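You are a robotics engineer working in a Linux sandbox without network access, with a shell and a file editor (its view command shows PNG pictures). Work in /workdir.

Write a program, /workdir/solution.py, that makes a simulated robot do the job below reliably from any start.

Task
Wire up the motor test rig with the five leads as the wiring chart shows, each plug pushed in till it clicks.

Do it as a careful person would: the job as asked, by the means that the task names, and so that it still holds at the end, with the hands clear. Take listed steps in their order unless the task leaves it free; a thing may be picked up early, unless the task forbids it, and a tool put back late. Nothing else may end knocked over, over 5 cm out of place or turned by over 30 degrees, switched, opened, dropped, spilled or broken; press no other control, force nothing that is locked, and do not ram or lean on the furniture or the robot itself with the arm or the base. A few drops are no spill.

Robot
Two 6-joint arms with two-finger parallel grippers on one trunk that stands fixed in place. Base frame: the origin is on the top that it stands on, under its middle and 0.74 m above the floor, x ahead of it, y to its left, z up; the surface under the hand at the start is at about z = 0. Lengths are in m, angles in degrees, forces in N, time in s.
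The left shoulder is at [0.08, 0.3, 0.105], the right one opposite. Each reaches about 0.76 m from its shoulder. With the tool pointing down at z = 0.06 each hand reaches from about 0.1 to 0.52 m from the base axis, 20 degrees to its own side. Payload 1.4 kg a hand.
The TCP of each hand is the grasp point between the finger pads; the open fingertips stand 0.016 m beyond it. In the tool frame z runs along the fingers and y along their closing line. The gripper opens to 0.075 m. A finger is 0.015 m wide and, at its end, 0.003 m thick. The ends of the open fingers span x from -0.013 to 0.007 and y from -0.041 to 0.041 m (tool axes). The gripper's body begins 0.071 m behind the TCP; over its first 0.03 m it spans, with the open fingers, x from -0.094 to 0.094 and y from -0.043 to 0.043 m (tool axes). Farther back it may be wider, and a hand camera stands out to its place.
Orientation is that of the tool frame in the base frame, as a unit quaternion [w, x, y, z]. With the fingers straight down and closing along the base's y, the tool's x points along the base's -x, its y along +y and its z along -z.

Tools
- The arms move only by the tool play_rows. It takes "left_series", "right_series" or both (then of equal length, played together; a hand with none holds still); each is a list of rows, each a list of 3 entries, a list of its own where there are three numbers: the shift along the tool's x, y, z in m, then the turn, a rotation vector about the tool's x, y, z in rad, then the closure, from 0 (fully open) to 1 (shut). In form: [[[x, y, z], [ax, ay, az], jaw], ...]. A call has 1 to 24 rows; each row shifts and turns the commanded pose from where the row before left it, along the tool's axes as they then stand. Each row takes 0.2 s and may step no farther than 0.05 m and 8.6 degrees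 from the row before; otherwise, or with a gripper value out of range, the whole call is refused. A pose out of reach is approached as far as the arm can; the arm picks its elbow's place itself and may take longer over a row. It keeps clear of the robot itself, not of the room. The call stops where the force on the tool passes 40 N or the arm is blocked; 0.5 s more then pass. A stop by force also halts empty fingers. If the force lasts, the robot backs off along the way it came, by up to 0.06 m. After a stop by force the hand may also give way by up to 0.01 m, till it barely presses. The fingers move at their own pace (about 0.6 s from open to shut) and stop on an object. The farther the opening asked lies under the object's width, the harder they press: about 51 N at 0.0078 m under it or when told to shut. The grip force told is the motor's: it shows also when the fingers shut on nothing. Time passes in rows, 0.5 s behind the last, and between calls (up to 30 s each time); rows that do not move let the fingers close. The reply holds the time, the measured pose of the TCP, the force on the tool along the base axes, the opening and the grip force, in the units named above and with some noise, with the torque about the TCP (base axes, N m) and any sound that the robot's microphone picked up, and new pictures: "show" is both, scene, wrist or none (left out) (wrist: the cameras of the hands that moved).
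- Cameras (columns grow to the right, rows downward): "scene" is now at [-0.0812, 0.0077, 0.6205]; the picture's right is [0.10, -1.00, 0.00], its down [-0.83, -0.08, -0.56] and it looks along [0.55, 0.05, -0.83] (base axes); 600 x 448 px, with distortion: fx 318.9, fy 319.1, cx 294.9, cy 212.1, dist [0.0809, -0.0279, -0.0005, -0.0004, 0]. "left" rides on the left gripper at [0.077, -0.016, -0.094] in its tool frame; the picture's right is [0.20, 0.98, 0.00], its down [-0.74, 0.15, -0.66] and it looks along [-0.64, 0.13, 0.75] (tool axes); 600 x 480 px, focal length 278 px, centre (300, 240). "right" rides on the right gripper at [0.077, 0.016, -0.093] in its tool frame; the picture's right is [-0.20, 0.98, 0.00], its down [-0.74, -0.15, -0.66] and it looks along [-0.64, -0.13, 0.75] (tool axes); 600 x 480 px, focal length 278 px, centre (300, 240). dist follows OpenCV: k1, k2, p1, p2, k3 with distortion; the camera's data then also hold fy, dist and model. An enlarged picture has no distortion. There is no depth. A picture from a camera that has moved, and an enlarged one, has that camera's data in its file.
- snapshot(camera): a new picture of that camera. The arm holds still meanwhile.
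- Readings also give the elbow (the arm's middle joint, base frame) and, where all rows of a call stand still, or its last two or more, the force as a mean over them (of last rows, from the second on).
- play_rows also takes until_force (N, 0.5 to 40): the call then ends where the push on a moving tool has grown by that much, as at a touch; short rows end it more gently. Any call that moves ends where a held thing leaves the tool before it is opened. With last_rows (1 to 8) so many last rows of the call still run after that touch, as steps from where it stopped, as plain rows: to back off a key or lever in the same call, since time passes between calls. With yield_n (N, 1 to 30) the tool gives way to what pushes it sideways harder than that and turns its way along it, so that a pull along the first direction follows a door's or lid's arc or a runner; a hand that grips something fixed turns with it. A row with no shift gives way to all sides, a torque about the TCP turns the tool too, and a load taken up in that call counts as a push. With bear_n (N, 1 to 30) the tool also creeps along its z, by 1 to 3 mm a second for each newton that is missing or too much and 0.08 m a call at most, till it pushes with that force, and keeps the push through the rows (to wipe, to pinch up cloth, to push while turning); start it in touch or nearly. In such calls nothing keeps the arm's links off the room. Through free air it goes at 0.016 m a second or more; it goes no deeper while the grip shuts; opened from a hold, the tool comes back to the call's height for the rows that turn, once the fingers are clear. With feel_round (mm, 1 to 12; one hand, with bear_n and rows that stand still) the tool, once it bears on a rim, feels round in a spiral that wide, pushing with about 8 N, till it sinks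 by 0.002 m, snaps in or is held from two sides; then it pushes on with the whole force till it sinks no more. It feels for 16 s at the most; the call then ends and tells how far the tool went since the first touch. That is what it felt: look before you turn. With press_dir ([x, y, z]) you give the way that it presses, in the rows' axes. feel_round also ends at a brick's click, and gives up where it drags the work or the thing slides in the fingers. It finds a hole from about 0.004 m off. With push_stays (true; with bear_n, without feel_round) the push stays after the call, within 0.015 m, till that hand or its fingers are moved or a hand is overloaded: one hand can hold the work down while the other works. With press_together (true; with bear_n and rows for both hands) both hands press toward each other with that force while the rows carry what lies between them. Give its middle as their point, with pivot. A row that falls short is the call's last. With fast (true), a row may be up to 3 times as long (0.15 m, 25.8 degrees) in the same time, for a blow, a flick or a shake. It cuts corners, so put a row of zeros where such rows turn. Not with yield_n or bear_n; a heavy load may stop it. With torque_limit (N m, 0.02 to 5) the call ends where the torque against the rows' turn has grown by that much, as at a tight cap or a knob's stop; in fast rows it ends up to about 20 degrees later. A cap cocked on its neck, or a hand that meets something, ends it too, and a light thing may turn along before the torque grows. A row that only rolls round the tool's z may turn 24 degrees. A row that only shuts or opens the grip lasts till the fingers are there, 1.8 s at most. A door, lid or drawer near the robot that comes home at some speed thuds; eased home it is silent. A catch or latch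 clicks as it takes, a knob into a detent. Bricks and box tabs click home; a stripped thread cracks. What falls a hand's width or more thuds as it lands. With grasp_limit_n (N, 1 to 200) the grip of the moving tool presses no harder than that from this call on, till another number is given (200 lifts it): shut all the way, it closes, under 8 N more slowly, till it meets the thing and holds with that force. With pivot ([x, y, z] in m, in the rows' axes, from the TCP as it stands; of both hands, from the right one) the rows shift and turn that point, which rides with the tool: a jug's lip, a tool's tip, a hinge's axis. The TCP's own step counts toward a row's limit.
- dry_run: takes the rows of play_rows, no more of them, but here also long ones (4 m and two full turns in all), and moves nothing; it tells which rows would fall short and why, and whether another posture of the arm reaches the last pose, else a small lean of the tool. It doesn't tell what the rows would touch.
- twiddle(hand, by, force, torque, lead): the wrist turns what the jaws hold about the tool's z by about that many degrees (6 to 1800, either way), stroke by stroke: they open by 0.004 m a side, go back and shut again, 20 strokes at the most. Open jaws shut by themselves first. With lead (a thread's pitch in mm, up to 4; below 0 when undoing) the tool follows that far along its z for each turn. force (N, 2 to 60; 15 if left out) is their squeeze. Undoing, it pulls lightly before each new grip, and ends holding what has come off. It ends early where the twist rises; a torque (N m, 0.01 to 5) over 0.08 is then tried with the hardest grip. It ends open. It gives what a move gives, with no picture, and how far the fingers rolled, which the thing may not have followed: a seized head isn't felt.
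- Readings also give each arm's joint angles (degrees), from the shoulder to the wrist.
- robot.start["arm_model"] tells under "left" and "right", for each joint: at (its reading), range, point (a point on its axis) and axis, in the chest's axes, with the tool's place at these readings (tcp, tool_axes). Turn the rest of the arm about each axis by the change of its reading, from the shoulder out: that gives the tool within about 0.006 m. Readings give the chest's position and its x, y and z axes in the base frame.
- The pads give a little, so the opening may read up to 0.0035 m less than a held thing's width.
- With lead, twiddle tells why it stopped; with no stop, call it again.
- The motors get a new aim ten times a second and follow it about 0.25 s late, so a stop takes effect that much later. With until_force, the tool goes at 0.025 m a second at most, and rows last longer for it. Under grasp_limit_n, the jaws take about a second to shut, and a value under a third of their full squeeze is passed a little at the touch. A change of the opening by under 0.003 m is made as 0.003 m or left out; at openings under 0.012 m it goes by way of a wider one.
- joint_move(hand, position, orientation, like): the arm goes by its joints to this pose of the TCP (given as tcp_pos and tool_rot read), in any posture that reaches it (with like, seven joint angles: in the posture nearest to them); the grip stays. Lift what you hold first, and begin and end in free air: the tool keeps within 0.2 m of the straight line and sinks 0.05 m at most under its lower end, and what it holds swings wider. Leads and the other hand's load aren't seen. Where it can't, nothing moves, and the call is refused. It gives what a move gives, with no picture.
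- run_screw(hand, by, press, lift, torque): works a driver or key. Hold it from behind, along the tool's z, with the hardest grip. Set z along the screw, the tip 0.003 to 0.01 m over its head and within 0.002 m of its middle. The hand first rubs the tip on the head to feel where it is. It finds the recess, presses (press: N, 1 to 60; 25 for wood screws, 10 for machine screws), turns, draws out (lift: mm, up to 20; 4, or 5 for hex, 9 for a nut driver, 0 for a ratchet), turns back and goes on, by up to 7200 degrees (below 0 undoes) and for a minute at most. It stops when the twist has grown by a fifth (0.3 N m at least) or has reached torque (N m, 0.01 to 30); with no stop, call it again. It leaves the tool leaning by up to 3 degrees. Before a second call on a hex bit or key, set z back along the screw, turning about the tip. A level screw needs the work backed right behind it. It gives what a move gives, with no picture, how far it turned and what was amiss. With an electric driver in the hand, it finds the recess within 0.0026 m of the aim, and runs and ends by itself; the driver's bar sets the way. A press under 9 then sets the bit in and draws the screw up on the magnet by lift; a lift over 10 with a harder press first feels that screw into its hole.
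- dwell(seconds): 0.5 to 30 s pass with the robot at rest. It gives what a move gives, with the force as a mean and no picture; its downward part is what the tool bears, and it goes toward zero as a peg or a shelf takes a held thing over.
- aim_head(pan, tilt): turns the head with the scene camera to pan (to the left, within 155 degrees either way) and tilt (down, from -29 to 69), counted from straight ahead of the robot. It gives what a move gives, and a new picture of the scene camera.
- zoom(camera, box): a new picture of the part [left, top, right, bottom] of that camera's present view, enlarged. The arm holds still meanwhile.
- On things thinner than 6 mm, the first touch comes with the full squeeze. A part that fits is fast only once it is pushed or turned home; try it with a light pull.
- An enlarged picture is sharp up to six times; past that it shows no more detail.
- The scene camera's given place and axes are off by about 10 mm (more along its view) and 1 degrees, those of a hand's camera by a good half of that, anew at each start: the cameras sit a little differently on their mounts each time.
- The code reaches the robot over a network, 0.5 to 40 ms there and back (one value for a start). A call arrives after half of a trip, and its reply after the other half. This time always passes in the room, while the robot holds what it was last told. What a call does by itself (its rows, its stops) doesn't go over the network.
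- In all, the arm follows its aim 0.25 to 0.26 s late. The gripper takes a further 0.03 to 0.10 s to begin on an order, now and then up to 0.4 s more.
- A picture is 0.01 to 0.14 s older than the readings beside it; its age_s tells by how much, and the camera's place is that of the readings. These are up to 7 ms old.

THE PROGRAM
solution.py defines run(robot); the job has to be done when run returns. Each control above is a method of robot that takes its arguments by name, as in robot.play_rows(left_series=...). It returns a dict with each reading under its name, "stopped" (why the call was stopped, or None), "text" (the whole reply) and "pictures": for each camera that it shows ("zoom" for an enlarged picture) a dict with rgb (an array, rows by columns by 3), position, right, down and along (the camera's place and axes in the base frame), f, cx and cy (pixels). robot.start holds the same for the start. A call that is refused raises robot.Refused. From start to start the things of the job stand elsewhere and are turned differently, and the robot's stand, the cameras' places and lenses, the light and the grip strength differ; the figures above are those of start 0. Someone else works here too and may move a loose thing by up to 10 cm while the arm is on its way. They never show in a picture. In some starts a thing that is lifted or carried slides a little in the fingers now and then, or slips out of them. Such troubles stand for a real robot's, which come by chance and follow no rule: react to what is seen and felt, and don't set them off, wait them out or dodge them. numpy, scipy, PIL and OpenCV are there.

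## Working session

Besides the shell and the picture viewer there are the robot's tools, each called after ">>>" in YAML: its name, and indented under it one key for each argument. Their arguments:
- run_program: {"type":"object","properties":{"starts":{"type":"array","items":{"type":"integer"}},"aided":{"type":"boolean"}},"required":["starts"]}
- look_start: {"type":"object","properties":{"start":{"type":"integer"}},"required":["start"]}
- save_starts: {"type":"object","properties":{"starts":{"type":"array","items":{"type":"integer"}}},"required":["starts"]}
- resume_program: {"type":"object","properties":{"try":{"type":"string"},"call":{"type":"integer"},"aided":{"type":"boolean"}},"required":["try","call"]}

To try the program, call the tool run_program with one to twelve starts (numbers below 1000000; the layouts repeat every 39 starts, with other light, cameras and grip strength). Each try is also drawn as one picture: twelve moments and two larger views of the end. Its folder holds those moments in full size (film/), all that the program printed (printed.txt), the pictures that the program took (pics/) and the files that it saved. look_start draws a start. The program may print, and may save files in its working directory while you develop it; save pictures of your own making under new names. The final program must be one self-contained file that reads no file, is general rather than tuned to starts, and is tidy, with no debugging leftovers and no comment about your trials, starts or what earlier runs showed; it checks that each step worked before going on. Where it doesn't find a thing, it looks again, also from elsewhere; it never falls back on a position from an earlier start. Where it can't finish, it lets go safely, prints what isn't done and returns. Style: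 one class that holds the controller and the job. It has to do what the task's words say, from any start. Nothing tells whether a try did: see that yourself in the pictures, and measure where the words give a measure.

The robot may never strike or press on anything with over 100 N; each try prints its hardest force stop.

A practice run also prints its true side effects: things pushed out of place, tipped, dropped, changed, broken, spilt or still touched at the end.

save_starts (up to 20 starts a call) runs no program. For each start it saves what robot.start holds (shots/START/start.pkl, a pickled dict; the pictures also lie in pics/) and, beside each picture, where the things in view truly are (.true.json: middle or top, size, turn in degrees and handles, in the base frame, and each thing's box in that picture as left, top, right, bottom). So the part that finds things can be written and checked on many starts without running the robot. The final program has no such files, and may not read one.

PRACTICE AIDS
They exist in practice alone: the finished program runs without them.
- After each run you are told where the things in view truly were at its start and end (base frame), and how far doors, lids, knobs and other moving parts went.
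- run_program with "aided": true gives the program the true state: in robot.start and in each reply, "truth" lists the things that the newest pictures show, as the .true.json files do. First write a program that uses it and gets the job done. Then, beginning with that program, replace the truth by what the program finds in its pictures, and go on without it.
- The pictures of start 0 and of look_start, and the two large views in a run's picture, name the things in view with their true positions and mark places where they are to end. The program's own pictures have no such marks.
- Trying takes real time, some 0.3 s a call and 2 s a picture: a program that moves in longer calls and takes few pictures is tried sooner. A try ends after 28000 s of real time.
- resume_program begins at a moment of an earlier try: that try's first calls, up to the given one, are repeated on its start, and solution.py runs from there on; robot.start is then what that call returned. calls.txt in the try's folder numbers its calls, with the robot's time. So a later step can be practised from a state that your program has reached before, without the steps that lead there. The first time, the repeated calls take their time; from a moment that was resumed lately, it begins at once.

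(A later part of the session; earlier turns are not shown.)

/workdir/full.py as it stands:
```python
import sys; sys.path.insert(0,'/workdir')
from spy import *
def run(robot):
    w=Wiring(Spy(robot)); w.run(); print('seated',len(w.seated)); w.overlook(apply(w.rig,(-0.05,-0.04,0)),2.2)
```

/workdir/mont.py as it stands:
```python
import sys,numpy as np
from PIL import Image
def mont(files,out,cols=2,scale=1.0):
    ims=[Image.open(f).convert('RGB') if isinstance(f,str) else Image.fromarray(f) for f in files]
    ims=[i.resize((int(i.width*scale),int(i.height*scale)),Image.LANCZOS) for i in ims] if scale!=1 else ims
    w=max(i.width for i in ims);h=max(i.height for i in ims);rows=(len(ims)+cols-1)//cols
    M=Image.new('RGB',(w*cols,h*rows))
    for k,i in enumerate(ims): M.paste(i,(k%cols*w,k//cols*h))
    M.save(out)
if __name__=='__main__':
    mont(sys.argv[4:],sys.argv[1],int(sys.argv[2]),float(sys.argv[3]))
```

```bash
cd /workdir && d=runs/025_start0; awk '($1>=31 && $1<=60)||($1>=157&&$1<=178)' $d/dev.txt | grep -v " go " | cut -c1-140; ls $d/dbg | awk -F_ '$1>=39&&$1<=60' | tr '\n' ' '; python3 mont.py m.png 3 0.85 $d/dbg/0044_plug.jpg $d/dbg/0046_rig.jpg $d/dbg/0050_rig.jpg $d/dbg/0162_plug.jpg $d/dbg/0164_rig.jpg $d/dbg/0168_rig.jpg
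```

```text
  31 FETCH left white [-32.9 -31.8   4.2][  1.3   1.2 -10.4] grip [180.  30. 180.]
  33    sight off [ 0.9  2.4  2.8  1.1  2.5 -0.6]
  35     plug white 0.91 [353.3  40.8   3.2][ -0.6   2.7 -11.9] in grip [  0.9   0.7 -15.8][-0.  -0.   0.4]
  37     plug white 0.86 [353.7  40.2   2.9][ -0.7   1.7 -12.1] in grip [ 0.9  1.1 -2.8][ 0.3 -0.6 -0.1]
  39 PLUG IN left tester SENSOR
  39 STATE 
  40     plug white 0.92 [316.9  41.4  46.2][ -1.2   3.6 -14.5] in grip [-2.7 -1.4 -1.6][-0.6  0.3 -2.1]
  42     rig [399.2  75.9  -9.7][1.1 1.8 3.7] rims tAtBtP labels tAtBtP
  42    tip tester SENSOR [-59.86, -5.2, 22.66] [-3.1  3.4 -9.3] F [-1.4  1.  -0.8]
  44     rig [393.1  74.7  -4.9][0.2 1.7 1.9] rims tAtB labels tAtS
  44    tip tester SENSOR [-10.26, 0.15, -6.79] [ 1.   6.8 -2.5] F [-2.5  1.6 -0.9]
  45     plug white 0.91 [376.7  13.8  25.9][ 1.1  8.6 -0.7] in grip [-3.6 -1.6 -1.3][-0.7  0.5 -2.3]
  47     rig [392.4  73.7  -3.7][-0.3  1.6  0.9] rims tAtB labels tBtS
  47    tip tester SENSOR [-9.47, 1.74, -8.47] [ 1.1  7.9 -3. ] F [ 1.3 -2.   0.3]
  50     rig [393.5  73.5  -3.4][-0.5  1.2  0.3] rims tAtB labels tBtS
  50    tip tester SENSOR [-7.48, 1.65, -8.51] [0.8 2.9 0.2] F [-7.8 -1.4 -0.5]
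  50 PUSH tester SENSOR False F [-7.8 -1.4 -0.5]
  53     rig [390.5  72.7  -4.1][-0.7  1.6 -0.7] rims tAtBtCtS labels tS
  53    tip tester SENSOR [-9.34, 0.31, -0.97] [ 0.   5.2 -2.6] F [-1.6  1.5 -1.3]
  54     plug white 0.91 [373.4  12.9  33.2][-0.8  6.9 -3.2] in grip [-3.9 -1.5 -1.2][-0.9  0.6 -2.2]
  56     rig [390.7  72.3  -3.7][-0.9  1.7 -0.9] rims tAtBtCtS labels 
  56    tip tester SENSOR [-7.01, 0.17, -2.33] [ 0.2  6.  -3.8] F [-1.8  1.5 -0.6]
  59     rig [392.9  72.6  -3.3][-1.   1.4 -0.5] rims tAtB labels 
  59    tip tester SENSOR [-6.63, 3.03, -3.86] [ 0.9  2.3 -0.7] F [-9.8  1.2 -0.3]
  59 PUSH tester SENSOR False F [-9.8  1.2 -0.3]
 157 PLUG IN right motor SENSOR
 157 STATE 
 158     plug white 0.88 [331.4   5.9  51.8][ 1.3  1.  -9.8] in grip [-3.9  1.  -1.5][ 1.5 -0.2  0.1]
 160     rig [408.5  63.3   3.9][ 1.3 -1.5 -5.5] rims mBmCtBtCtS labels mBmCmStBtCtS
 160    tip motor SENSOR [-49.18, -0.4, 18.09] [-0.1  5.7  3.8] F [ 0.1 -0.3 -0.1]
 162     rig [410.   65.4   1.5][ 0.7 -1.5 -5.9] rims mBmC labels mBmS
 162    tip motor SENSOR [-18.0, -3.5, -3.82] [0.4 6.7 4.5] F [-1.3 -0.4 -0.3]
 163     plug white 0.85 [367.6 -88.3  32.3][ 0.9  5.2 -1.5] in grip [-4.1  1.  -1.4][ 1.5 -0.2 -0. ]
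 165     rig [409.   66.5   2.3][ 0.8 -0.9 -5.8] rims mAmBmCmS labels 
 165    tip motor SENSOR [-6.19, -0.45, -2.65] [0.  5.7 4. ] F [-1.9 -2.  -1.1]
 168     rig [413.   66.8   5.1][ 1.5 -1.2 -6.2] rims mBmC labels 
 168    tip motor SENSOR [-6.21, -4.88, -3.87] [-1.6  2.   0.3] F [-8.8  0.   1.2]
 168 PUSH motor SENSOR False F [-8.8  0.   1.2]
 171     rig [408.2  66.3   2.6][ 1.  -0.6 -5.7] rims mAmBmCmS labels 
 171    tip motor SENSOR [-11.21, 2.27, -1.25] [0.5 5.1 3.5] F [-2.3 -1.5 -1.2]
 172     plug white 0.88 [373.4 -82.8  35.1][ 1.4  4.7 -2. ] in grip [-4.4  1.1 -1.3][ 1.5 -0.1  0. ]
 174     rig [408.2  66.9   2.3][ 0.9 -0.6 -5.8] rims mAmBmCmS labels 
 174    tip motor SENSOR [-6.28, 2.48, -0.84] [0.5 5.8 4.4] F [-1.9 -1.  -0.8]
 177     rig [412.9  66.9   5.2][ 1.5 -1.1 -6.1] rims mBmC labels 
 177    tip motor SENSOR [-6.21, -5.43, -3.3] [-1.5  2.   0.2] F [-9.3  0.7 -0.4]
 177 PUSH motor SENSOR False F [-9.3  0.7 -0.4]
0040_plug.jpg 0042_rig.jpg 0044_rig.jpg 0045_plug.jpg 0047_rig.jpg 0050_rig.jpg 0053_rig.jpg 0054_plug.jpg 0056_rig.jpg 0059_rig.jpg Traceback (most recent call last):
  File "/workdir/mont.py", line 11, in <module>
    mont(sys.argv[4:],sys.argv[1],int(sys.argv[2]),float(sys.argv[3]))
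    ~~~~^^^^^^^^^^^^^^^^^^^^^^^^^^^^^^^^^^^^^^^^^^^^^^^^^^^^^^^^^^^^^^
  File "/workdir/mont.py", line 4, in mont
    ims=[Image.open(f).convert('RGB') if isinstance(f,str) else Image.fromarray(f) for f in files]
         ~~~~~~~~~~^^^
    fp = builtins.open(filename, "rb")
FileNotFoundError: [Errno 2] No such file or directory: 'runs/025_start0/dbg/0044_plug.jpg'
```

```bash
cd /workdir && ls && wc -l part1.py part2.py spy.py full.py ex.py && cat part1.py
```

```text
__pycache__
arm.py
dev.py
draw.py
ex.py
full.py
geo.py
job.py
m.png
mont.py
part1.py
part2.py
pics
plot.py
runs
sheet.py
shots
solution.py
spy.py
start0
t1.py
t2.py
t_arm.py
t_ba.py
t_box.py
t_col.py
t_fin.py
t_held.py
t_id.py
t_plug.py
t_rig.py
t_tip.py
tmp
vis.py
vis0.py
  659 part1.py
  438 part2.py
   89 spy.py
    4 full.py
   35 ex.py
 1225 total
"""Wires the motor test rig: finds each plug, takes it by its rear and pushes it straight into its socket."""
import itertools
from types import SimpleNamespace as Record

import cv2
import numpy as np
from scipy.spatial.transform import Rotation

MM = 0.001
DEG = np.pi / 180
AHEAD, LEFT, UP = np.eye(3)

# Rig frame: origin on the bench under the tester's socket B, x into the boxes, y to the left, z up.
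# Each socket has its y, and the colour of the lead that the wiring chart gives it.
SOCKETS = {
    "supply OUTPUT": (164.2 * MM, "yellow"),
    "tester POWER": (61 * MM, "yellow"),
    "tester A": (28 * MM, "blue"),
    "tester B": (0 * MM, "red"),
    "tester C": (-28 * MM, "orange"),
    "tester SENSOR": (-61 * MM, "white"),
    "motor SENSOR": (-152.9 * MM, "white"),
    "motor A": (-186.8 * MM, "blue"),
    "motor B": (-214.7 * MM, "red"),
    "motor C": (-242.7 * MM, "orange"),
}
ORDER = ("white", "blue", "orange", "red", "yellow")
SOCKET_Z, LABEL_Z = 35.8 * MM, 51.1 * MM
BOXES = np.array([[(0, 135, 0), (62, 194, 63)], [(0, -82, 0), (62, 82, 63)], [(0, -260, 0), (62, -130, 59)]]) * MM
MOTOR = np.array([[(10, -171, 59), (52, -162, 105)], [(13, -245, 59), (50, -143, 101)]]) * MM
FOOT, RIM_WIDTH, TEXEL = 0.6 * MM, 0.7 * MM, 0.25 * MM

# Plug frame: origin at the shoulder that meets the socket's face, x towards the nose, y across the wide side.
# Body and nose are (length, width, height); rim is the half size of the bright line round the plug's socket.
ROUND = Record(body=np.array([26.7, 12, 12]) * MM, nose=np.array([9.3, 5.2, 5.2]) * MM, rim=(3.55 * MM, 3.55 * MM))
POWER = Record(body=np.array([24.2, 18, 10.9]) * MM, nose=np.array([7.3, 13.4, 6.3]) * MM, rim=(7.8 * MM, 3.9 * MM))
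SENSOR = Record(body=np.array([24.4, 15, 9.7]) * MM, nose=np.array([7.3, 9.9, 3.4]) * MM, rim=(5.95 * MM, 2.65 * MM))
PLUGS = {"yellow": POWER, "white": SENSOR, "blue": ROUND, "red": ROUND, "orange": ROUND}
# Each colour's hue and its spread in degrees, and the saturation that it has at least.
HUES = {"yellow": (45, 8, 0.53), "orange": (16, 8, 0.46), "red": (-3, 8, 0.4), "blue": (-138, 15, 0.42),
        "brass": (40, 9, 0.56)}
WOOD = np.array([0.16, 0, -0.27])

# A finger is a fin whose front edge slopes forward, so a plug is held by its rear, with the hand leaning back.
HEEL = np.array([7, 0, 16]) * MM
TILT, OVERHANG = 30 * DEG, 24 * MM
FULL_OPENING = 75 * MM
# A finger's outline in the tool's frame, as x, thickness and z.
FINGER = np.array([(7, 22, -71), (7, 7.5, -8), (7, 3, 16), (-4.5, 3, 16), (-21, 6, -1), (-39, 11, -19), (-52, 15, -31),
                   (-62, 18, -38), (-73, 22, -43)]) * MM

# A plug leans by this much (roll, pitch, yaw) on its way in, so that an upper corner of its nose finds the hole.
LEAN = np.array([0, 6, -4]) * DEG

# The six joints among the seven readings, their stiffness (N m / rad) and the lag that their friction causes.
JOINTS = [0, 1, 3, 4, 5, 6]
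STIFFNESS = np.array([80.0, 80, 80, 15, 15, 15])
LAG = np.array([0.35, 1.15, 0.9, 0.8, 0.7, 0.65]) * DEG


class Setback(Exception):
    """A step did not work out; the job goes on from a fresh look."""


# Geometry

def pose(rot=np.eye(3), pos=(0, 0, 0)):
    out = np.eye(4)
    out[:3, :3], out[:3, 3] = rot, pos
    return out


def shift(pos):
    return pose(pos=pos)


def inverse(t):
    return pose(t[:3, :3].T, -t[:3, :3].T @ t[:3, 3])


def apply(t, points):
    return np.asarray(points, float) @ t[:3, :3].T + t[:3, 3]


def turn(vector):
    return Rotation.from_rotvec(vector).as_matrix()


def turn_of(rot):
    return Rotation.from_matrix(rot).as_rotvec()


def unit(v):
    return v / np.maximum(np.linalg.norm(v, axis=-1, keepdims=True), 1e-12)


def ramp(x, low, high):
    return np.clip((x - low) / (high - low), 0, 1)


def nudged(start, pivot, delta):
    """A pose shifted and turned about a pivot, all given in its own axes."""
    rot = turn(delta[3:])
    return start @ pose(rot, pivot + delta[:3] - rot @ pivot)


def twist(start, end):
    return np.concatenate([end[:3, 3] - start[:3, 3], turn_of(end[:3, :3] @ start[:3, :3].T)])


def heading(t):
    return np.arctan2(t[1, 0], t[0, 0])


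def levelled(t):
    return pose(turn(heading(t) * UP), t[:3, 3])


def hand_pose(pos, yaw=0.0, tilt=0.0):
    """Fingers down, then swung forward by tilt, in a hand that faces along yaw."""
    return pose(turn(yaw * UP) @ turn(-tilt * LEFT) @ np.diag([-1.0, 1, -1]), pos)


def grip_pose(colour, tilt=TILT, backward=False):
    """Where the tool has to be, in a plug's frame, to hold it."""
    heel = (-4 * MM if backward else -OVERHANG, 0, -PLUGS[colour].body[2] / 2)
    return hand_pose(heel, np.pi * backward, tilt) @ shift(-HEEL)


def seat_of(socket):
    return shift((0, SOCKETS[socket][0], SOCKET_Z))


def plug_for(socket):
    return PLUGS[SOCKETS[socket][1]]


def nose_of(colour):
    return PLUGS[colour].nose[0] * AHEAD


def hand_points(opening):
    """Points over the outside of the fingers and of the gripper's body, in the tool's frame."""
    outline = np.vstack([np.linspace(a, b, 8) for a, b in zip(FINGER, FINGER[1:])])
    fingers = [outline * (1, side * outer, 1) + side * opening / 2 * LEFT for side in (-1, 1) for outer in (0, 1)]
    body = list(itertools.product(np.linspace(-94, 94, 17), np.linspace(-45, 45, 9), (-71, -101, -131)))
    return np.vstack([*fingers, np.array(body) * MM])


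def clearance(points, boxes):
    """The least distance of points from boxes that are given by their lowest and highest corners."""
    apart = np.maximum(boxes[:, 0] - points[:, None], points[:, None] - boxes[:, 1])
    return (np.linalg.norm(np.maximum(apart, 0), axis=-1) + np.minimum(apart.max(-1), 0)).min()


# Arm kinematics

def make_chain(start, hand):
    model = start["arm_model"][hand]
    chest = pose(np.array(start["chest axes"]).T, start["chest position"])
    tool = pose(Rotation.from_matrix(np.array(model["tool_axes"]).T).as_matrix(), model["tcp"])
    return Record(at=np.array(model["at"])[JOINTS] * DEG, limits=np.array(model["range"])[JOINTS] * DEG,
                  axes=unit(np.array(model["axis"])[JOINTS] @ chest[:3, :3].T),
                  points=apply(chest, np.array(model["point"])[JOINTS]), tool=chest @ tool)


def forward(chain, joints):
    """The tool's pose and Jacobian at these joint angles."""
    link, axes, points = np.eye(4), [], []
    for axis, point, rot in zip(chain.axes, chain.points, turn(chain.axes * (joints - chain.at)[:, None])):
        axes.append(link[:3, :3] @ axis)
        points.append(apply(link, point))
        link = link @ pose(rot, point - rot @ point)
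    tool = link @ chain.tool
    return tool, np.vstack([np.cross(axes, tool[:3, 3] - np.array(points)).T, np.transpose(axes)])


def joints_for(chain, tool, joints):
    """Joint angles near the given ones that reach a pose, and by how much they miss it."""
    for _ in range(30):
        now, jacobian = forward(chain, joints)
        miss = twist(now, tool)
        if abs(miss).max() < 1e-6:
            break
        step = np.linalg.solve(jacobian.T @ jacobian + 1e-6 * np.eye(6), jacobian.T @ miss)
        joints = joints + step * min(1, 0.4 / abs(step).max())
    return joints, np.linalg.norm(miss)


def slack(chain, tool):
    """How far (rad) the joints stay from their limits, and the elbow from being straight, at a pose."""
    joints, miss = joints_for(chain, tool, chain.at)
    room = np.minimum(joints - chain.limits[:, 0], chain.limits[:, 1] - joints)
    return min(room.min(), joints[2] - 20 * DEG) if miss < 1e-4 else -1.0


# Pictures

def find_white(bench):
    """The colour that grey would have in a camera's pictures, judged from a patch that mostly shows the bench."""
    level = np.log(cv2.blur(bench.astype(np.float32), (5, 5)).reshape(-1, 3) + 6)
    return np.exp(np.median(level - level[:, 1:2], 0) - WOOD + np.percentile(level[:, 0], 65))


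def likeness(rgb, white, look):
    """How much (0 to 1) colours look like a lead's colour, like brass, like black rubber or like a finger."""
    red, green, blue = np.moveaxis((np.maximum(rgb, 0) + 4) / white, -1, 0)
    level = np.maximum(np.maximum(red, green), blue)
    chroma = (red - (green + blue) / 2 + 0.866j * (green - blue)) / level
    if look == "white":
        return ramp(abs(chroma), 0.24, 0.13) * ramp(level, 0.42, 0.58)
    if look == "grey":
        return ramp(abs(chroma), 0.24, 0.13)
    if look == "rubber":
        return ramp(abs(chroma), 0.34, 0.2) * ramp(level, 0.62, 0.45)
    if look == "finger":
        return ramp(abs(chroma), 0.27, 0.16) * ramp(level, 0.9, 0.65)
    hue, spread, saturation = HUES[look]
    off = abs(np.angle(chroma * np.exp(-1j * hue * DEG), deg=True))
    return ramp(off, 1.7 * spread, spread) * ramp(abs(chroma), saturation - 0.14, saturation) * ramp(level, 0.1, 0.18)


def make_view(picture, white, correction=np.eye(4)):
    axes = Rotation.from_matrix(np.array([picture["right"], picture["down"], picture["along"]]).T).as_matrix()
    rgb = picture["rgb"].astype(np.float32)
    camera = pose(axes, picture["position"]) @ correction
    return Record(rgb=rgb, soft=cv2.GaussianBlur(rgb, (0, 0), 0.7), pale=rgb.min(2), white=white,
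                  f=picture["f"], centre=np.array([picture["cx"], picture["cy"]]) - 0.5,
                  camera=camera, to_camera=inverse(camera))


def project(view, points):
    return points[..., :2] / np.maximum(points[..., 2:], 0.01) * view.f + view.centre


def pixels(view, frame, points):
    """Where points, given in a frame, show in a view."""
    return project(view, apply(view.to_camera @ frame, points))


def in_picture(view, uv, margin=0.0):
    height, width = view.rgb.shape[:2]
    return (uv >= margin).all(-1) & (uv <= np.array([width, height]) - 1 - margin).all(-1)


def sample(image, uv):
    uv = np.clip(uv, -2000, 4000).astype(np.float32)
    return cv2.remap(image, uv[..., 0], uv[..., 1], cv2.INTER_LINEAR, borderMode=cv2.BORDER_REPLICATE)


def best_peak(response, offsets):
    """Place (between samples) and height of each row's highest response."""
    rows = np.arange(len(response))
    k = np.clip(response.argmax(1), 1, response.shape[1] - 2)
    a, b, c = response[rows, k - 1], response[rows, k], response[rows, k + 1]
    between = np.clip(0.5 * (a - c) / np.minimum(a - 2 * b + c, -1e-6), -1, 1)
    return offsets[k] + between * (offsets[1] - offsets[0]), np.where((b >= a) & (b >= c), b, 0.0)


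def point_marks(view, points, found, weight, owner):
    """Marks that tie model points to pixels in both directions."""
    return Record(view=view, points=np.repeat(points, 2, 0), normals=np.tile(np.eye(2), (len(points), 1)),
                  found=np.repeat(found, 2, 0), weight=np.repeat(weight, 2), owner=np.repeat(owner, 2))


def solve_pose(marks, start, pivot, sigma, delta, tolerance):
    """Robust least squares for a small change of a pose, held back by a prior."""
    for _ in range(4):
        normal = np.diag(1 / sigma ** 2)
        rhs = -delta / sigma ** 2
        now = nudged(start, pivot, delta)
        for m in marks:
            seen = m.view.to_camera @ now
            cam = apply(seen, m.points)
            m.miss = ((m.found - project(m.view, cam)) * m.normals).sum(1)
            depth = cam[:, 2:]
            grad = np.hstack([m.normals, -(m.normals * cam[:, :2] / depth).sum(1, keepdims=True)])
            grad = grad * m.view.f / depth @ seen[:3, :3]
            jacobian = np.hstack([grad @ turn(delta[3:]).T, np.cross(m.points - pivot, grad)])
            weight = m.weight / (1 + (m.miss / tolerance) ** 2) ** 2
            normal += jacobian.T @ (jacobian * weight[:, None])
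            rhs += jacobian.T @ (weight * m.miss)
        delta = delta + np.linalg.solve(normal, rhs)
    return delta


# Finding the rig

def on_face(y, z):
    y, z = np.broadcast_arrays(y, z)
    return np.stack([0 * y, y, z], -1)


def face_patch(view, rig, y, z, half, step=TEXEL):
    """The boxes' front plane round (y, z) as seen square-on, and whether each texel is in the picture."""
    ys, zs = (np.arange(-round(h / step), round(h / step) + 1) * step for h in half)
    uv = pixels(view, rig, on_face(y + ys, z + zs[:, None]))
    return sample(view.pale, uv), in_picture(view, uv, 2)


def learn_labels(views, rig):
    """Cuts the lettering over each socket out of the views; a word is kept whole and in three parts."""
    labels = []
    for socket, (y, _) in SOCKETS.items():
        view = min(views, key=lambda v: np.linalg.norm(pixels(v, rig, on_face(y, LABEL_Z)) - (300, 224)))
        if plug_for(socket) is ROUND:
            cuts = [(y, (5.5 * MM, 5.5 * MM), True, True)]
        else:
            cuts = [(y, (13.5 * MM, 4.5 * MM), True, False)]
            cuts += [(y + k * 7.5 * MM, (4.5 * MM, 4 * MM), False, True) for k in (-1, 0, 1)]
        for at, half, coarse, fine in cuts:
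            patch = cv2.GaussianBlur(face_patch(view, rig, at, LABEL_Z, half)[0], (0, 0), 0.8)
            labels.append(Record(socket=socket, y=at, half=np.array(half), patch=patch, coarse=coarse, fine=fine))
    return labels


def match_label(view, rig, label, search):
    """How well a label matches at each offset within the search range."""
    patch, inside = face_patch(view, rig, label.y, LABEL_Z, label.half + search)
    if not inside.any():
        return None
    patch = cv2.GaussianBlur(patch, (0, 0), 1.5)
    size = label.patch.shape[::-1]
    spread = cv2.blur(patch ** 2, size) - cv2.blur(patch, size) ** 2
    valid = (cv2.blur(inside.astype(np.float32), size) > 0.99) & (spread > 25)
    a, b = size[1] // 2, size[0] // 2
    return cv2.matchTemplate(patch, label.patch, cv2.TM_CCOEFF_NORMED) * valid[a:-a, b:-b]


def peaks_of(score, least, size=21):
    rows, columns = np.nonzero((score > least) & (score == cv2.dilate(score, np.ones((size, size)))))
    return sorted(zip(score[rows, columns], rows, columns), reverse=True)


def landmark_candidates(view, rig, labels, rims, reach):
    """Spots on the front plane that look like a rim or a label: (model place, seen place, score), as y + iz."""
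    found = []
    for label in labels:
        score = match_label(view, rig, label, reach) if label.coarse else None
        for value, row, column in peaks_of(score, 0.55)[:3] if score is not None else ():
            at = complex(label.y, LABEL_Z)
            found.append((at, at + complex(column - len(score) // 2, row - len(score) // 2) * TEXEL, value))
    step, middle = 0.4 * MM, complex(-0.035, SOCKET_Z)
    flat, inside = face_patch(view, rig, middle.real, middle.imag, (0.225 + reach, reach + 6 * MM), step)
    flat = cv2.GaussianBlur(flat, (0, 0), 0.7)
< truncated lines 389-430 >
...s(view, points, pixels(view, rig, spots), np.ones(len(points)), np.zeros(len(points)))


def label_marks(view, rig, labels, search):
    """Measures the labels near where they are expected."""
    rows = []
    for label in labels:
        score = match_label(view, rig, label, search + 2 * TEXEL) if label.fine else None
        if score is None or score.max() < 0.7:
            continue
        row, column = np.unravel_index(score.argmax(), score.shape)
        offsets = (np.arange(len(score)) - len(score) // 2) * TEXEL
        (dy, dz), heights = best_peak(np.array([score[row], score[:, column]]), offsets)
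        if heights.all():
            found = pixels(view, rig, on_face(label.y + dy, LABEL_Z + dz))
            rows.append((on_face(label.y, LABEL_Z), found, 2 + 14 * ramp(score.max(), 0.75, 0.92), label.socket))
    return point_marks(view, *(np.array(column) for column in zip(*rows))) if rows else None


def rim_outline(plug):
    """Points along a socket's bright rim in the (y, z) plane, and the tangents there."""
    a, b = plug.rim
    if plug is ROUND:
        angle = np.arange(20) * np.pi / 10
        ring = np.stack([np.cos(angle), np.sin(angle)], 1)
        return a * ring, ring[:, ::-1] * [-1, 1]
    long = [(y, side * b) for side in (-1, 1) for y in np.linspace(-a + 1.5 * MM, a - 1.5 * MM, 6)]
    short = [(side * a, z) for side in (-1, 1) for z in np.linspace(-b + 1.5 * MM, b - 1.5 * MM, 4)]
    return np.array(long + short), np.array([(1.0, 0.0)] * len(long) + [(0.0, 1.0)] * len(short))


def edge_marks(view, rig, rims, search):
    """Measures the open sockets' rims and the boxes' lower edges near where they are expected."""
    points, tangents, owner = [], [], []
    for socket in rims:
        outline, tangent = rim_outline(plug_for(socket))
        points.append(on_face(*(outline + [SOCKETS[socket][0], SOCKET_Z]).T))
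        tangents.append(on_face(*tangent.T))
        owner += [socket] * len(outline)
    for low, high in BOXES[:, :, 1]:
        ys = np.arange(low + 5 * MM, high - 5 * MM, 4 * MM)
        points.append(on_face(ys, FOOT) + FOOT * AHEAD)
        tangents.append(np.tile(LEFT, (len(ys), 1)))
        owner += ["foot"] * len(ys)
    points, tangents, owner = np.vstack(points), np.vstack(tangents), np.array(owner)
    cam = apply(view.to_camera @ rig, points)
    uv = project(view, cam)
    keep = in_picture(view, uv, 5) & (cam[:, 2] > 0.04)
    if keep.sum() < 8:
        return None
    points, tangents, owner, cam, uv = (a[keep] for a in (points, tangents, owner, cam, uv))
    normals = unit(pixels(view, rig, points + MM * tangents) - uv)[:, ::-1] * [-1, 1]
    below = pixels(view, rig, points - MM * UP) - uv
    normals *= np.where((normals * below).sum(1) < 0, -1, 1)[:, None]
    scale = view.f / np.median(cam[:, 2])
    width = max(1.5, 0.9 * RIM_WIDTH * scale)
    offsets = np.linspace(-1, 1, 25) * max(search * scale, 1.5)
    line = uv[:, None] + offsets[:, None] * normals[:, None]
    pale = cv2.GaussianBlur(view.pale, (0, 0), 0.4 * width)
    red = cv2.GaussianBlur(np.log(view.rgb[..., 0] + 20), (0, 0), 0.8)
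    middle, before, after = (sample(pale, line + k * width * normals[:, None]) for k in (0, -1, 1))
    ridge = np.where(middle > np.maximum(before, after), (middle - 0.5 * (before + after)) / (middle + 15), 0)
    step = sample(red, line + normals[:, None]) - sample(red, line - normals[:, None])
    foot = owner == "foot"
    offset, strength = best_peak(np.where(foot[:, None], step, ridge), offsets)
    good = strength > np.where(foot, 0.12, 0.08)
    for socket in rims:
        good[owner == socket] &= good[owner == socket].sum() >= 11
    return Record(view=view, points=points, normals=normals, found=uv + offset[:, None] * normals,
                  weight=good * np.where(foot, 0.5, 3.0), owner=owner)


def fit_rig(views, start, labels, rims, pivot, sigma, reach=0.0):
    """The rig's pose, with the rims and labels that confirm it. With reach it is first sought that far round."""
    delta = np.zeros(6)
    if reach:
        marks = [m for m in (match_landmarks(view, start, labels, rims, reach) for view in views) if m]
        for tolerance in (300, 10, 3):
            delta = solve_pose(marks, start, pivot, sigma, delta, tolerance)
    for search, tolerance in ((3 * MM, 6), (1.5 * MM, 2), (1.2 * MM, 1), (0.8 * MM, 0.8)):
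        rig = nudged(start, pivot, delta)
        edges = [m for m in (edge_marks(view, rig, rims, search) for view in views) if m]
        words = [m for m in (label_marks(view, rig, labels, search) for view in views) if m]
        delta = solve_pose(edges + words, start, pivot, sigma, delta, tolerance)
    good_rims = {s for m in edges for s in rims if ((m.owner == s) & (m.weight > 0) & (abs(m.miss) < 0.9)).sum() >= 13}
    good_labels = {str(s) for m in words for s in m.owner[::2][abs(m.miss).reshape(-1, 2).max(1) < 1.2]}
    return Record(pose=nudged(start, pivot, delta), rims=good_rims, labels=good_labels, edges=edges, words=words)


# Finding plugs

def lathe(*rings):
    angle = np.arange(32) * np.pi / 16
    return np.vstack([np.stack([x + 0 * angle, r * np.cos(angle), r * np.sin(angle)], 1) for x, r in rings])


def block(back, front, width, height, radius=0.0):
    signs = np.array(list(itertools.product((-1, 1), repeat=3)))
    ways = unit(np.array(list(itertools.product((0, 1), repeat=3))[1:], float))
    corner = np.array([front - back, width, height]) / 2 - radius + radius * ways
    return (signs[:, None] * corner).reshape(-1, 3) + [(front + back) / 2, 0, 0]


def plug_parts(colour):
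    """Convex parts of a plug, from the cord to the nose, each with the look of its surface."""
    (length, width, height), nose = PLUGS[colour].body, PLUGS[colour].nose
    end = -length - 8.6 * MM
    parts = [(lathe((end - 12 * MM, 2.6 * MM), (end, 2.1 * MM)), "cord"),
             (lathe((end, 2.3 * MM), (-length, 3.2 * MM)), "rubber")]
    if PLUGS[colour] is ROUND:
        radius, chamfer = width / 2, 1.8 * MM
        return parts + [(lathe((-length, radius - chamfer), (chamfer - length, radius)), "bevel"),
                        (lathe((chamfer - length, radius), (0, radius)), colour),
                        (lathe((0, nose[1] / 2), (nose[0], nose[1] / 2)), "brass")]
    ribs = [block(x - 0.4 * MM, x + 0.4 * MM, width + 0.3 * MM, height + 0.3 * MM)
            for x in np.array([2.45, 5.5, 8.55]) * MM - length]
    return parts + [(p, colour) for p in (block(-length, 0, width, height, 1.2 * MM), *ribs, block(0, *nose))]


def hull_of(view, frame, vertices):
    uv = pixels(view, frame, vertices)
    order = cv2.convexHull(uv.astype(np.float32), returnPoints=False)[:, 0]
    order = order[np.linalg.norm(np.roll(uv[order], -1, 0) - uv[order], axis=1) > 1e-3]
    edges = np.roll(uv[order], -1, 0) - uv[order]
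    normals = unit(edges[:, ::-1] * [1, -1])
    normals *= np.sign(((uv[order] - uv.mean(0)) * normals).sum())
    return Record(vertices=vertices[order], uv=uv[order], normals=normals, lengths=np.linalg.norm(edges, axis=1))


def outside(hull, uv):
    """Distance in pixels by which points lie outside a convex outline (below 0: inside)."""
    return (uv @ hull.normals.T - (hull.uv * hull.normals).sum(1)).max(-1)


def behind_fingers(view, points):
    """Which points (base frame) the fingers hide from the hand's camera, or all but hide."""
    eye, points = (apply(inverse(view.tool), p) for p in (view.camera[:3, 3], points))
    hidden = np.zeros(len(points), bool)
    for x in (HEEL[0], 0.0):
        at = eye + (points - eye) * np.minimum((x + 0.5 * MM - eye[0]) / (points[:, :1] - eye[0]), 1)
        beside = abs(at[:, 1]) - view.opening / 2
        thick = 4 * MM + 0.25 * (HEEL[2] - at[:, 2])
        hidden |= (at[:, 0] < HEEL[0] + MM) & (at[:, 2] < HEEL[2] + MM) & (beside > -0.8 * MM) & (beside < thick)
    return hidden


def edge_gate(inner, outer, white, look, colour):
    """How well the colours on both sides of an edge suit the outline of a plug's part."""
    if look == "rubber":
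        dark, light = ((side / white).max(-1) + 0.03 for side in (inner, outer))
        return ramp(light / dark, 1.1, 1.5) * ramp(dark, 0.65, 0.48)
    own, other = (likeness(side, white, colour if look == "bevel" else look) for side in (inner, outer))
    gate = np.maximum(ramp(own - other, 0.1, 0.5), ramp(own, 0.3, 0.7) * (0.5 if look == "bevel" else 0.15))
    if look == "white":
        gate = np.maximum(gate, 0.6 * ramp(likeness(inner, white, "grey") - likeness(outer, white, "grey"), 0.2, 0.6))
    return gate


def plug_marks(view, plug, colour, search):
    """Measures a plug's visible outline near where it is expected."""
    parts = plug_parts(colour)
    hulls = [hull_of(view, plug, vertices) for vertices, _ in parts]
    from_behind = (inverse(plug) @ view.camera)[0, 3] < -14 * MM
    scale = view.f / max((view.to_camera @ plug)[2, 3], 0.03)
    spacing, gap = max(1.5, 0.7 * MM * scale), max(1.5, 0.35 * MM * scale)
    offsets = np.linspace(-1, 1, 25) * max(search * scale, 1.5)
    out = []
    for i, (hull, (_, look)) in enumerate(zip(hulls, parts)):
        if look == "cord":
            continue
        run = np.concatenate([[0], np.cumsum(hull.lengths)])
        at = np.arange(0.5 * spacing, run[-1], spacing)
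        k = np.searchsorted(run, at, side="right") - 1
        share = ((at - run[k]) / hull.lengths[k])[:, None]
        points = hull.vertices[k] * (1 - share) + np.roll(hull.vertices, -1, 0)[k] * share
        uv, normals = pixels(view, plug, points), hull.normals[k]
        keep = in_picture(view, uv, 4)
        for j, (other, (_, other_look)) in enumerate(zip(hulls, parts)):
            if j != i and (other_look == look or (j < i) == from_behind):
                keep &= outside(other, uv + 0.5 * gap * normals) > (0 if other_look == look else 0.6 * gap)
        if hasattr(view, "tool"):
            keep &= ~behind_fingers(view, apply(plug, points))
        if not keep.any():
            continue
        points, uv, normals = points[keep], uv[keep], normals[keep]
        line = uv[:, None] + offsets[:, None] * normals[:, None]
        aside = normals[:, None]
        change = np.linalg.norm(sample(view.soft, line + aside) - sample(view.soft, line - aside), axis=-1)
        gate = edge_gate(*(sample(view.soft, line + k * gap * aside) for k in (-1, 1)), view.white, look, colour)
        offset, strength = best_peak(change * gate * (1 - 0.3 * (offsets / offsets[-1]) ** 2), offsets)
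        weight = (strength > 2.5) * (0.5 if look == "brass" else 1.0)
        out.append((points, normals, uv + offset[:, None] * normals, weight))
    if not out:
        return None
    points, normals, found, weight = (np.concatenate(column) for column in zip(*out))
    return Record(view=view, points=points, normals=normals, found=found, weight=weight, scale=scale)


def fit_plug(view, start, colour, sigma, searches):
    """Refines a plug's pose, and tells what share of its outline is confirmed."""
    pivot, delta = -14 * MM * AHEAD, np.zeros(6)
    sigma = np.array(sigma) * [MM, MM, MM, 1e-4 if PLUGS[colour] is ROUND else DEG, DEG, DEG]
    for search in np.array(searches) * MM:
        marks = plug_marks(view, nudged(start, pivot, delta), colour, search)
        if marks is None or len(marks.points) < 20:
            return Record(pose=start, agree=0.0, marks=None)
        delta = solve_pose([marks], start, pivot, sigma, delta, max(0.8, 0.4 * search * marks.scale))
    fits = (marks.weight > 0) & (abs(marks.miss) < max(1.0, 0.25 * MM * marks.scale))
    return Record(pose=nudged(start, pivot, delta), agree=fits.mean(), marks=marks)


def plug_probes(colour):
    """Points that show a lying plug's own colour, its dark boot, and the free bench around it."""
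    (length, width, _), nose = PLUGS[colour].body, PLUGS[colour].nose
    xs = np.linspace(-length + 2.5 * MM, -1.5 * MM, 6)
    own = [(x, y * (width / 2 - 1.8 * MM)) for x in xs for y in (-1, 0, 1)]
    boot = [(-length - k * MM, 0) for k in (1.7, 3.8, 6)]
    around = [(x, y * (width / 2 + 4.5 * MM)) for x in xs for y in (-1, 1)]
    around += [(nose[0] + 7 * MM, y * 4 * MM) for y in (-1, 0, 1)]
    return (np.array(points) + [length / 2, 0] for points in (own, boot, around))


def spot_plugs(view, bench, colour, centre, half):
    """Plugs of one colour that lie within a window of the bench's frame: (score, pose), best first."""
    length, _, height = PLUGS[colour].body
    xs, ys = (np.arange(c - h, c + h, MM) for c, h in zip(centre, half))
    x, y = np.meshgrid(xs, ys)
    cam = apply(view.to_camera @ bench, np.stack([x, y, 0 * x + height / 2], -1))
    uv = project(view, cam)
    seen = in_picture(view, uv) & (cam[..., 2] > 0.03)
    flat = sample(view.soft, uv)
    own, dark = (cv2.GaussianBlur((likeness(flat, view.white, look) * seen).astype(np.float32), (0, 0), 0.6)
                 for look in (colour, "rubber"))
    rows, columns = np.nonzero(cv2.blur(own, (9, 9))[::2, ::2] > 0.6)
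    if not len(rows):
        return []
    places = np.stack([columns, rows], 1)[:: len(rows) // 6000 + 1] * 2.0
    yaws = np.arange(36) * 10 * DEG
    scores = np.zeros((len(yaws), len(places)))
    for k, yaw in enumerate(yaws):
        body, boot, around = (places[:, None] + p @ turn(yaw * UP)[:2, :2].T / MM for p in plug_probes(colour))
        scores[k] = (sample(own, body).mean(1) - sample(own, around).mean(1)
                     + 0.5 * (sample(dark, boot) - sample(own, boot)).mean(1))
    found = []
    while len(found) < 5 and scores.max() > 0.45:
        k, i = np.unravel_index(scores.argmax(), scores.shape)
        middle = np.array([xs[0], ys[0], height / 2]) + np.append(places[i], 0) * MM
        rot = turn(yaws[k] * UP)
        found.append((scores[k, i], bench @ pose(rot, middle + rot[:, 0] * length / 2)))
        offset = (places - places[i]) * MM @ rot[:2, :2]
        scores[:, (abs(offset[:, 0]) < 0.8 * length) & (abs(offset[:, 1]) < 9 * MM)] = 0
    return found


def find_fingertips(views):
    """Pixels of the two fingers' ends, from views that share the hand's camera but not the background."""
    view, tips = views[0], []
    mask = np.min([likeness(v.soft, v.white, "finger") for v in views], 0) > 0.5
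    _, regions = cv2.connectedComponents(cv2.morphologyEx(mask.astype(np.uint8), cv2.MORPH_OPEN, np.ones((3, 3))))
    for side in (-1, 1):
        heel = HEEL + side * (view.opening / 2 + 1.5 * MM) * LEFT
        tip, root = pixels(view, view.tool, [heel, heel + np.array([-4, side * 3, -35]) * MM])
        way = unit(tip - root)
        near = np.argwhere(regions > 0)[:, ::-1]
        near = near[(abs((near - tip) @ [way[1], -way[0]]) < 0.1 * view.f) & (abs((near - tip) @ way) < 0.14 * view.f)]
        if len(near) < 300:
            return None
        owners = regions[near[:, 1], near[:, 0]]
        near = near[owners == np.bincount(owners).argmax()]
        height = near @ way
        tips.append(near[height > height.max() - 3].mean(0) + way)
    return np.array(tips)
```

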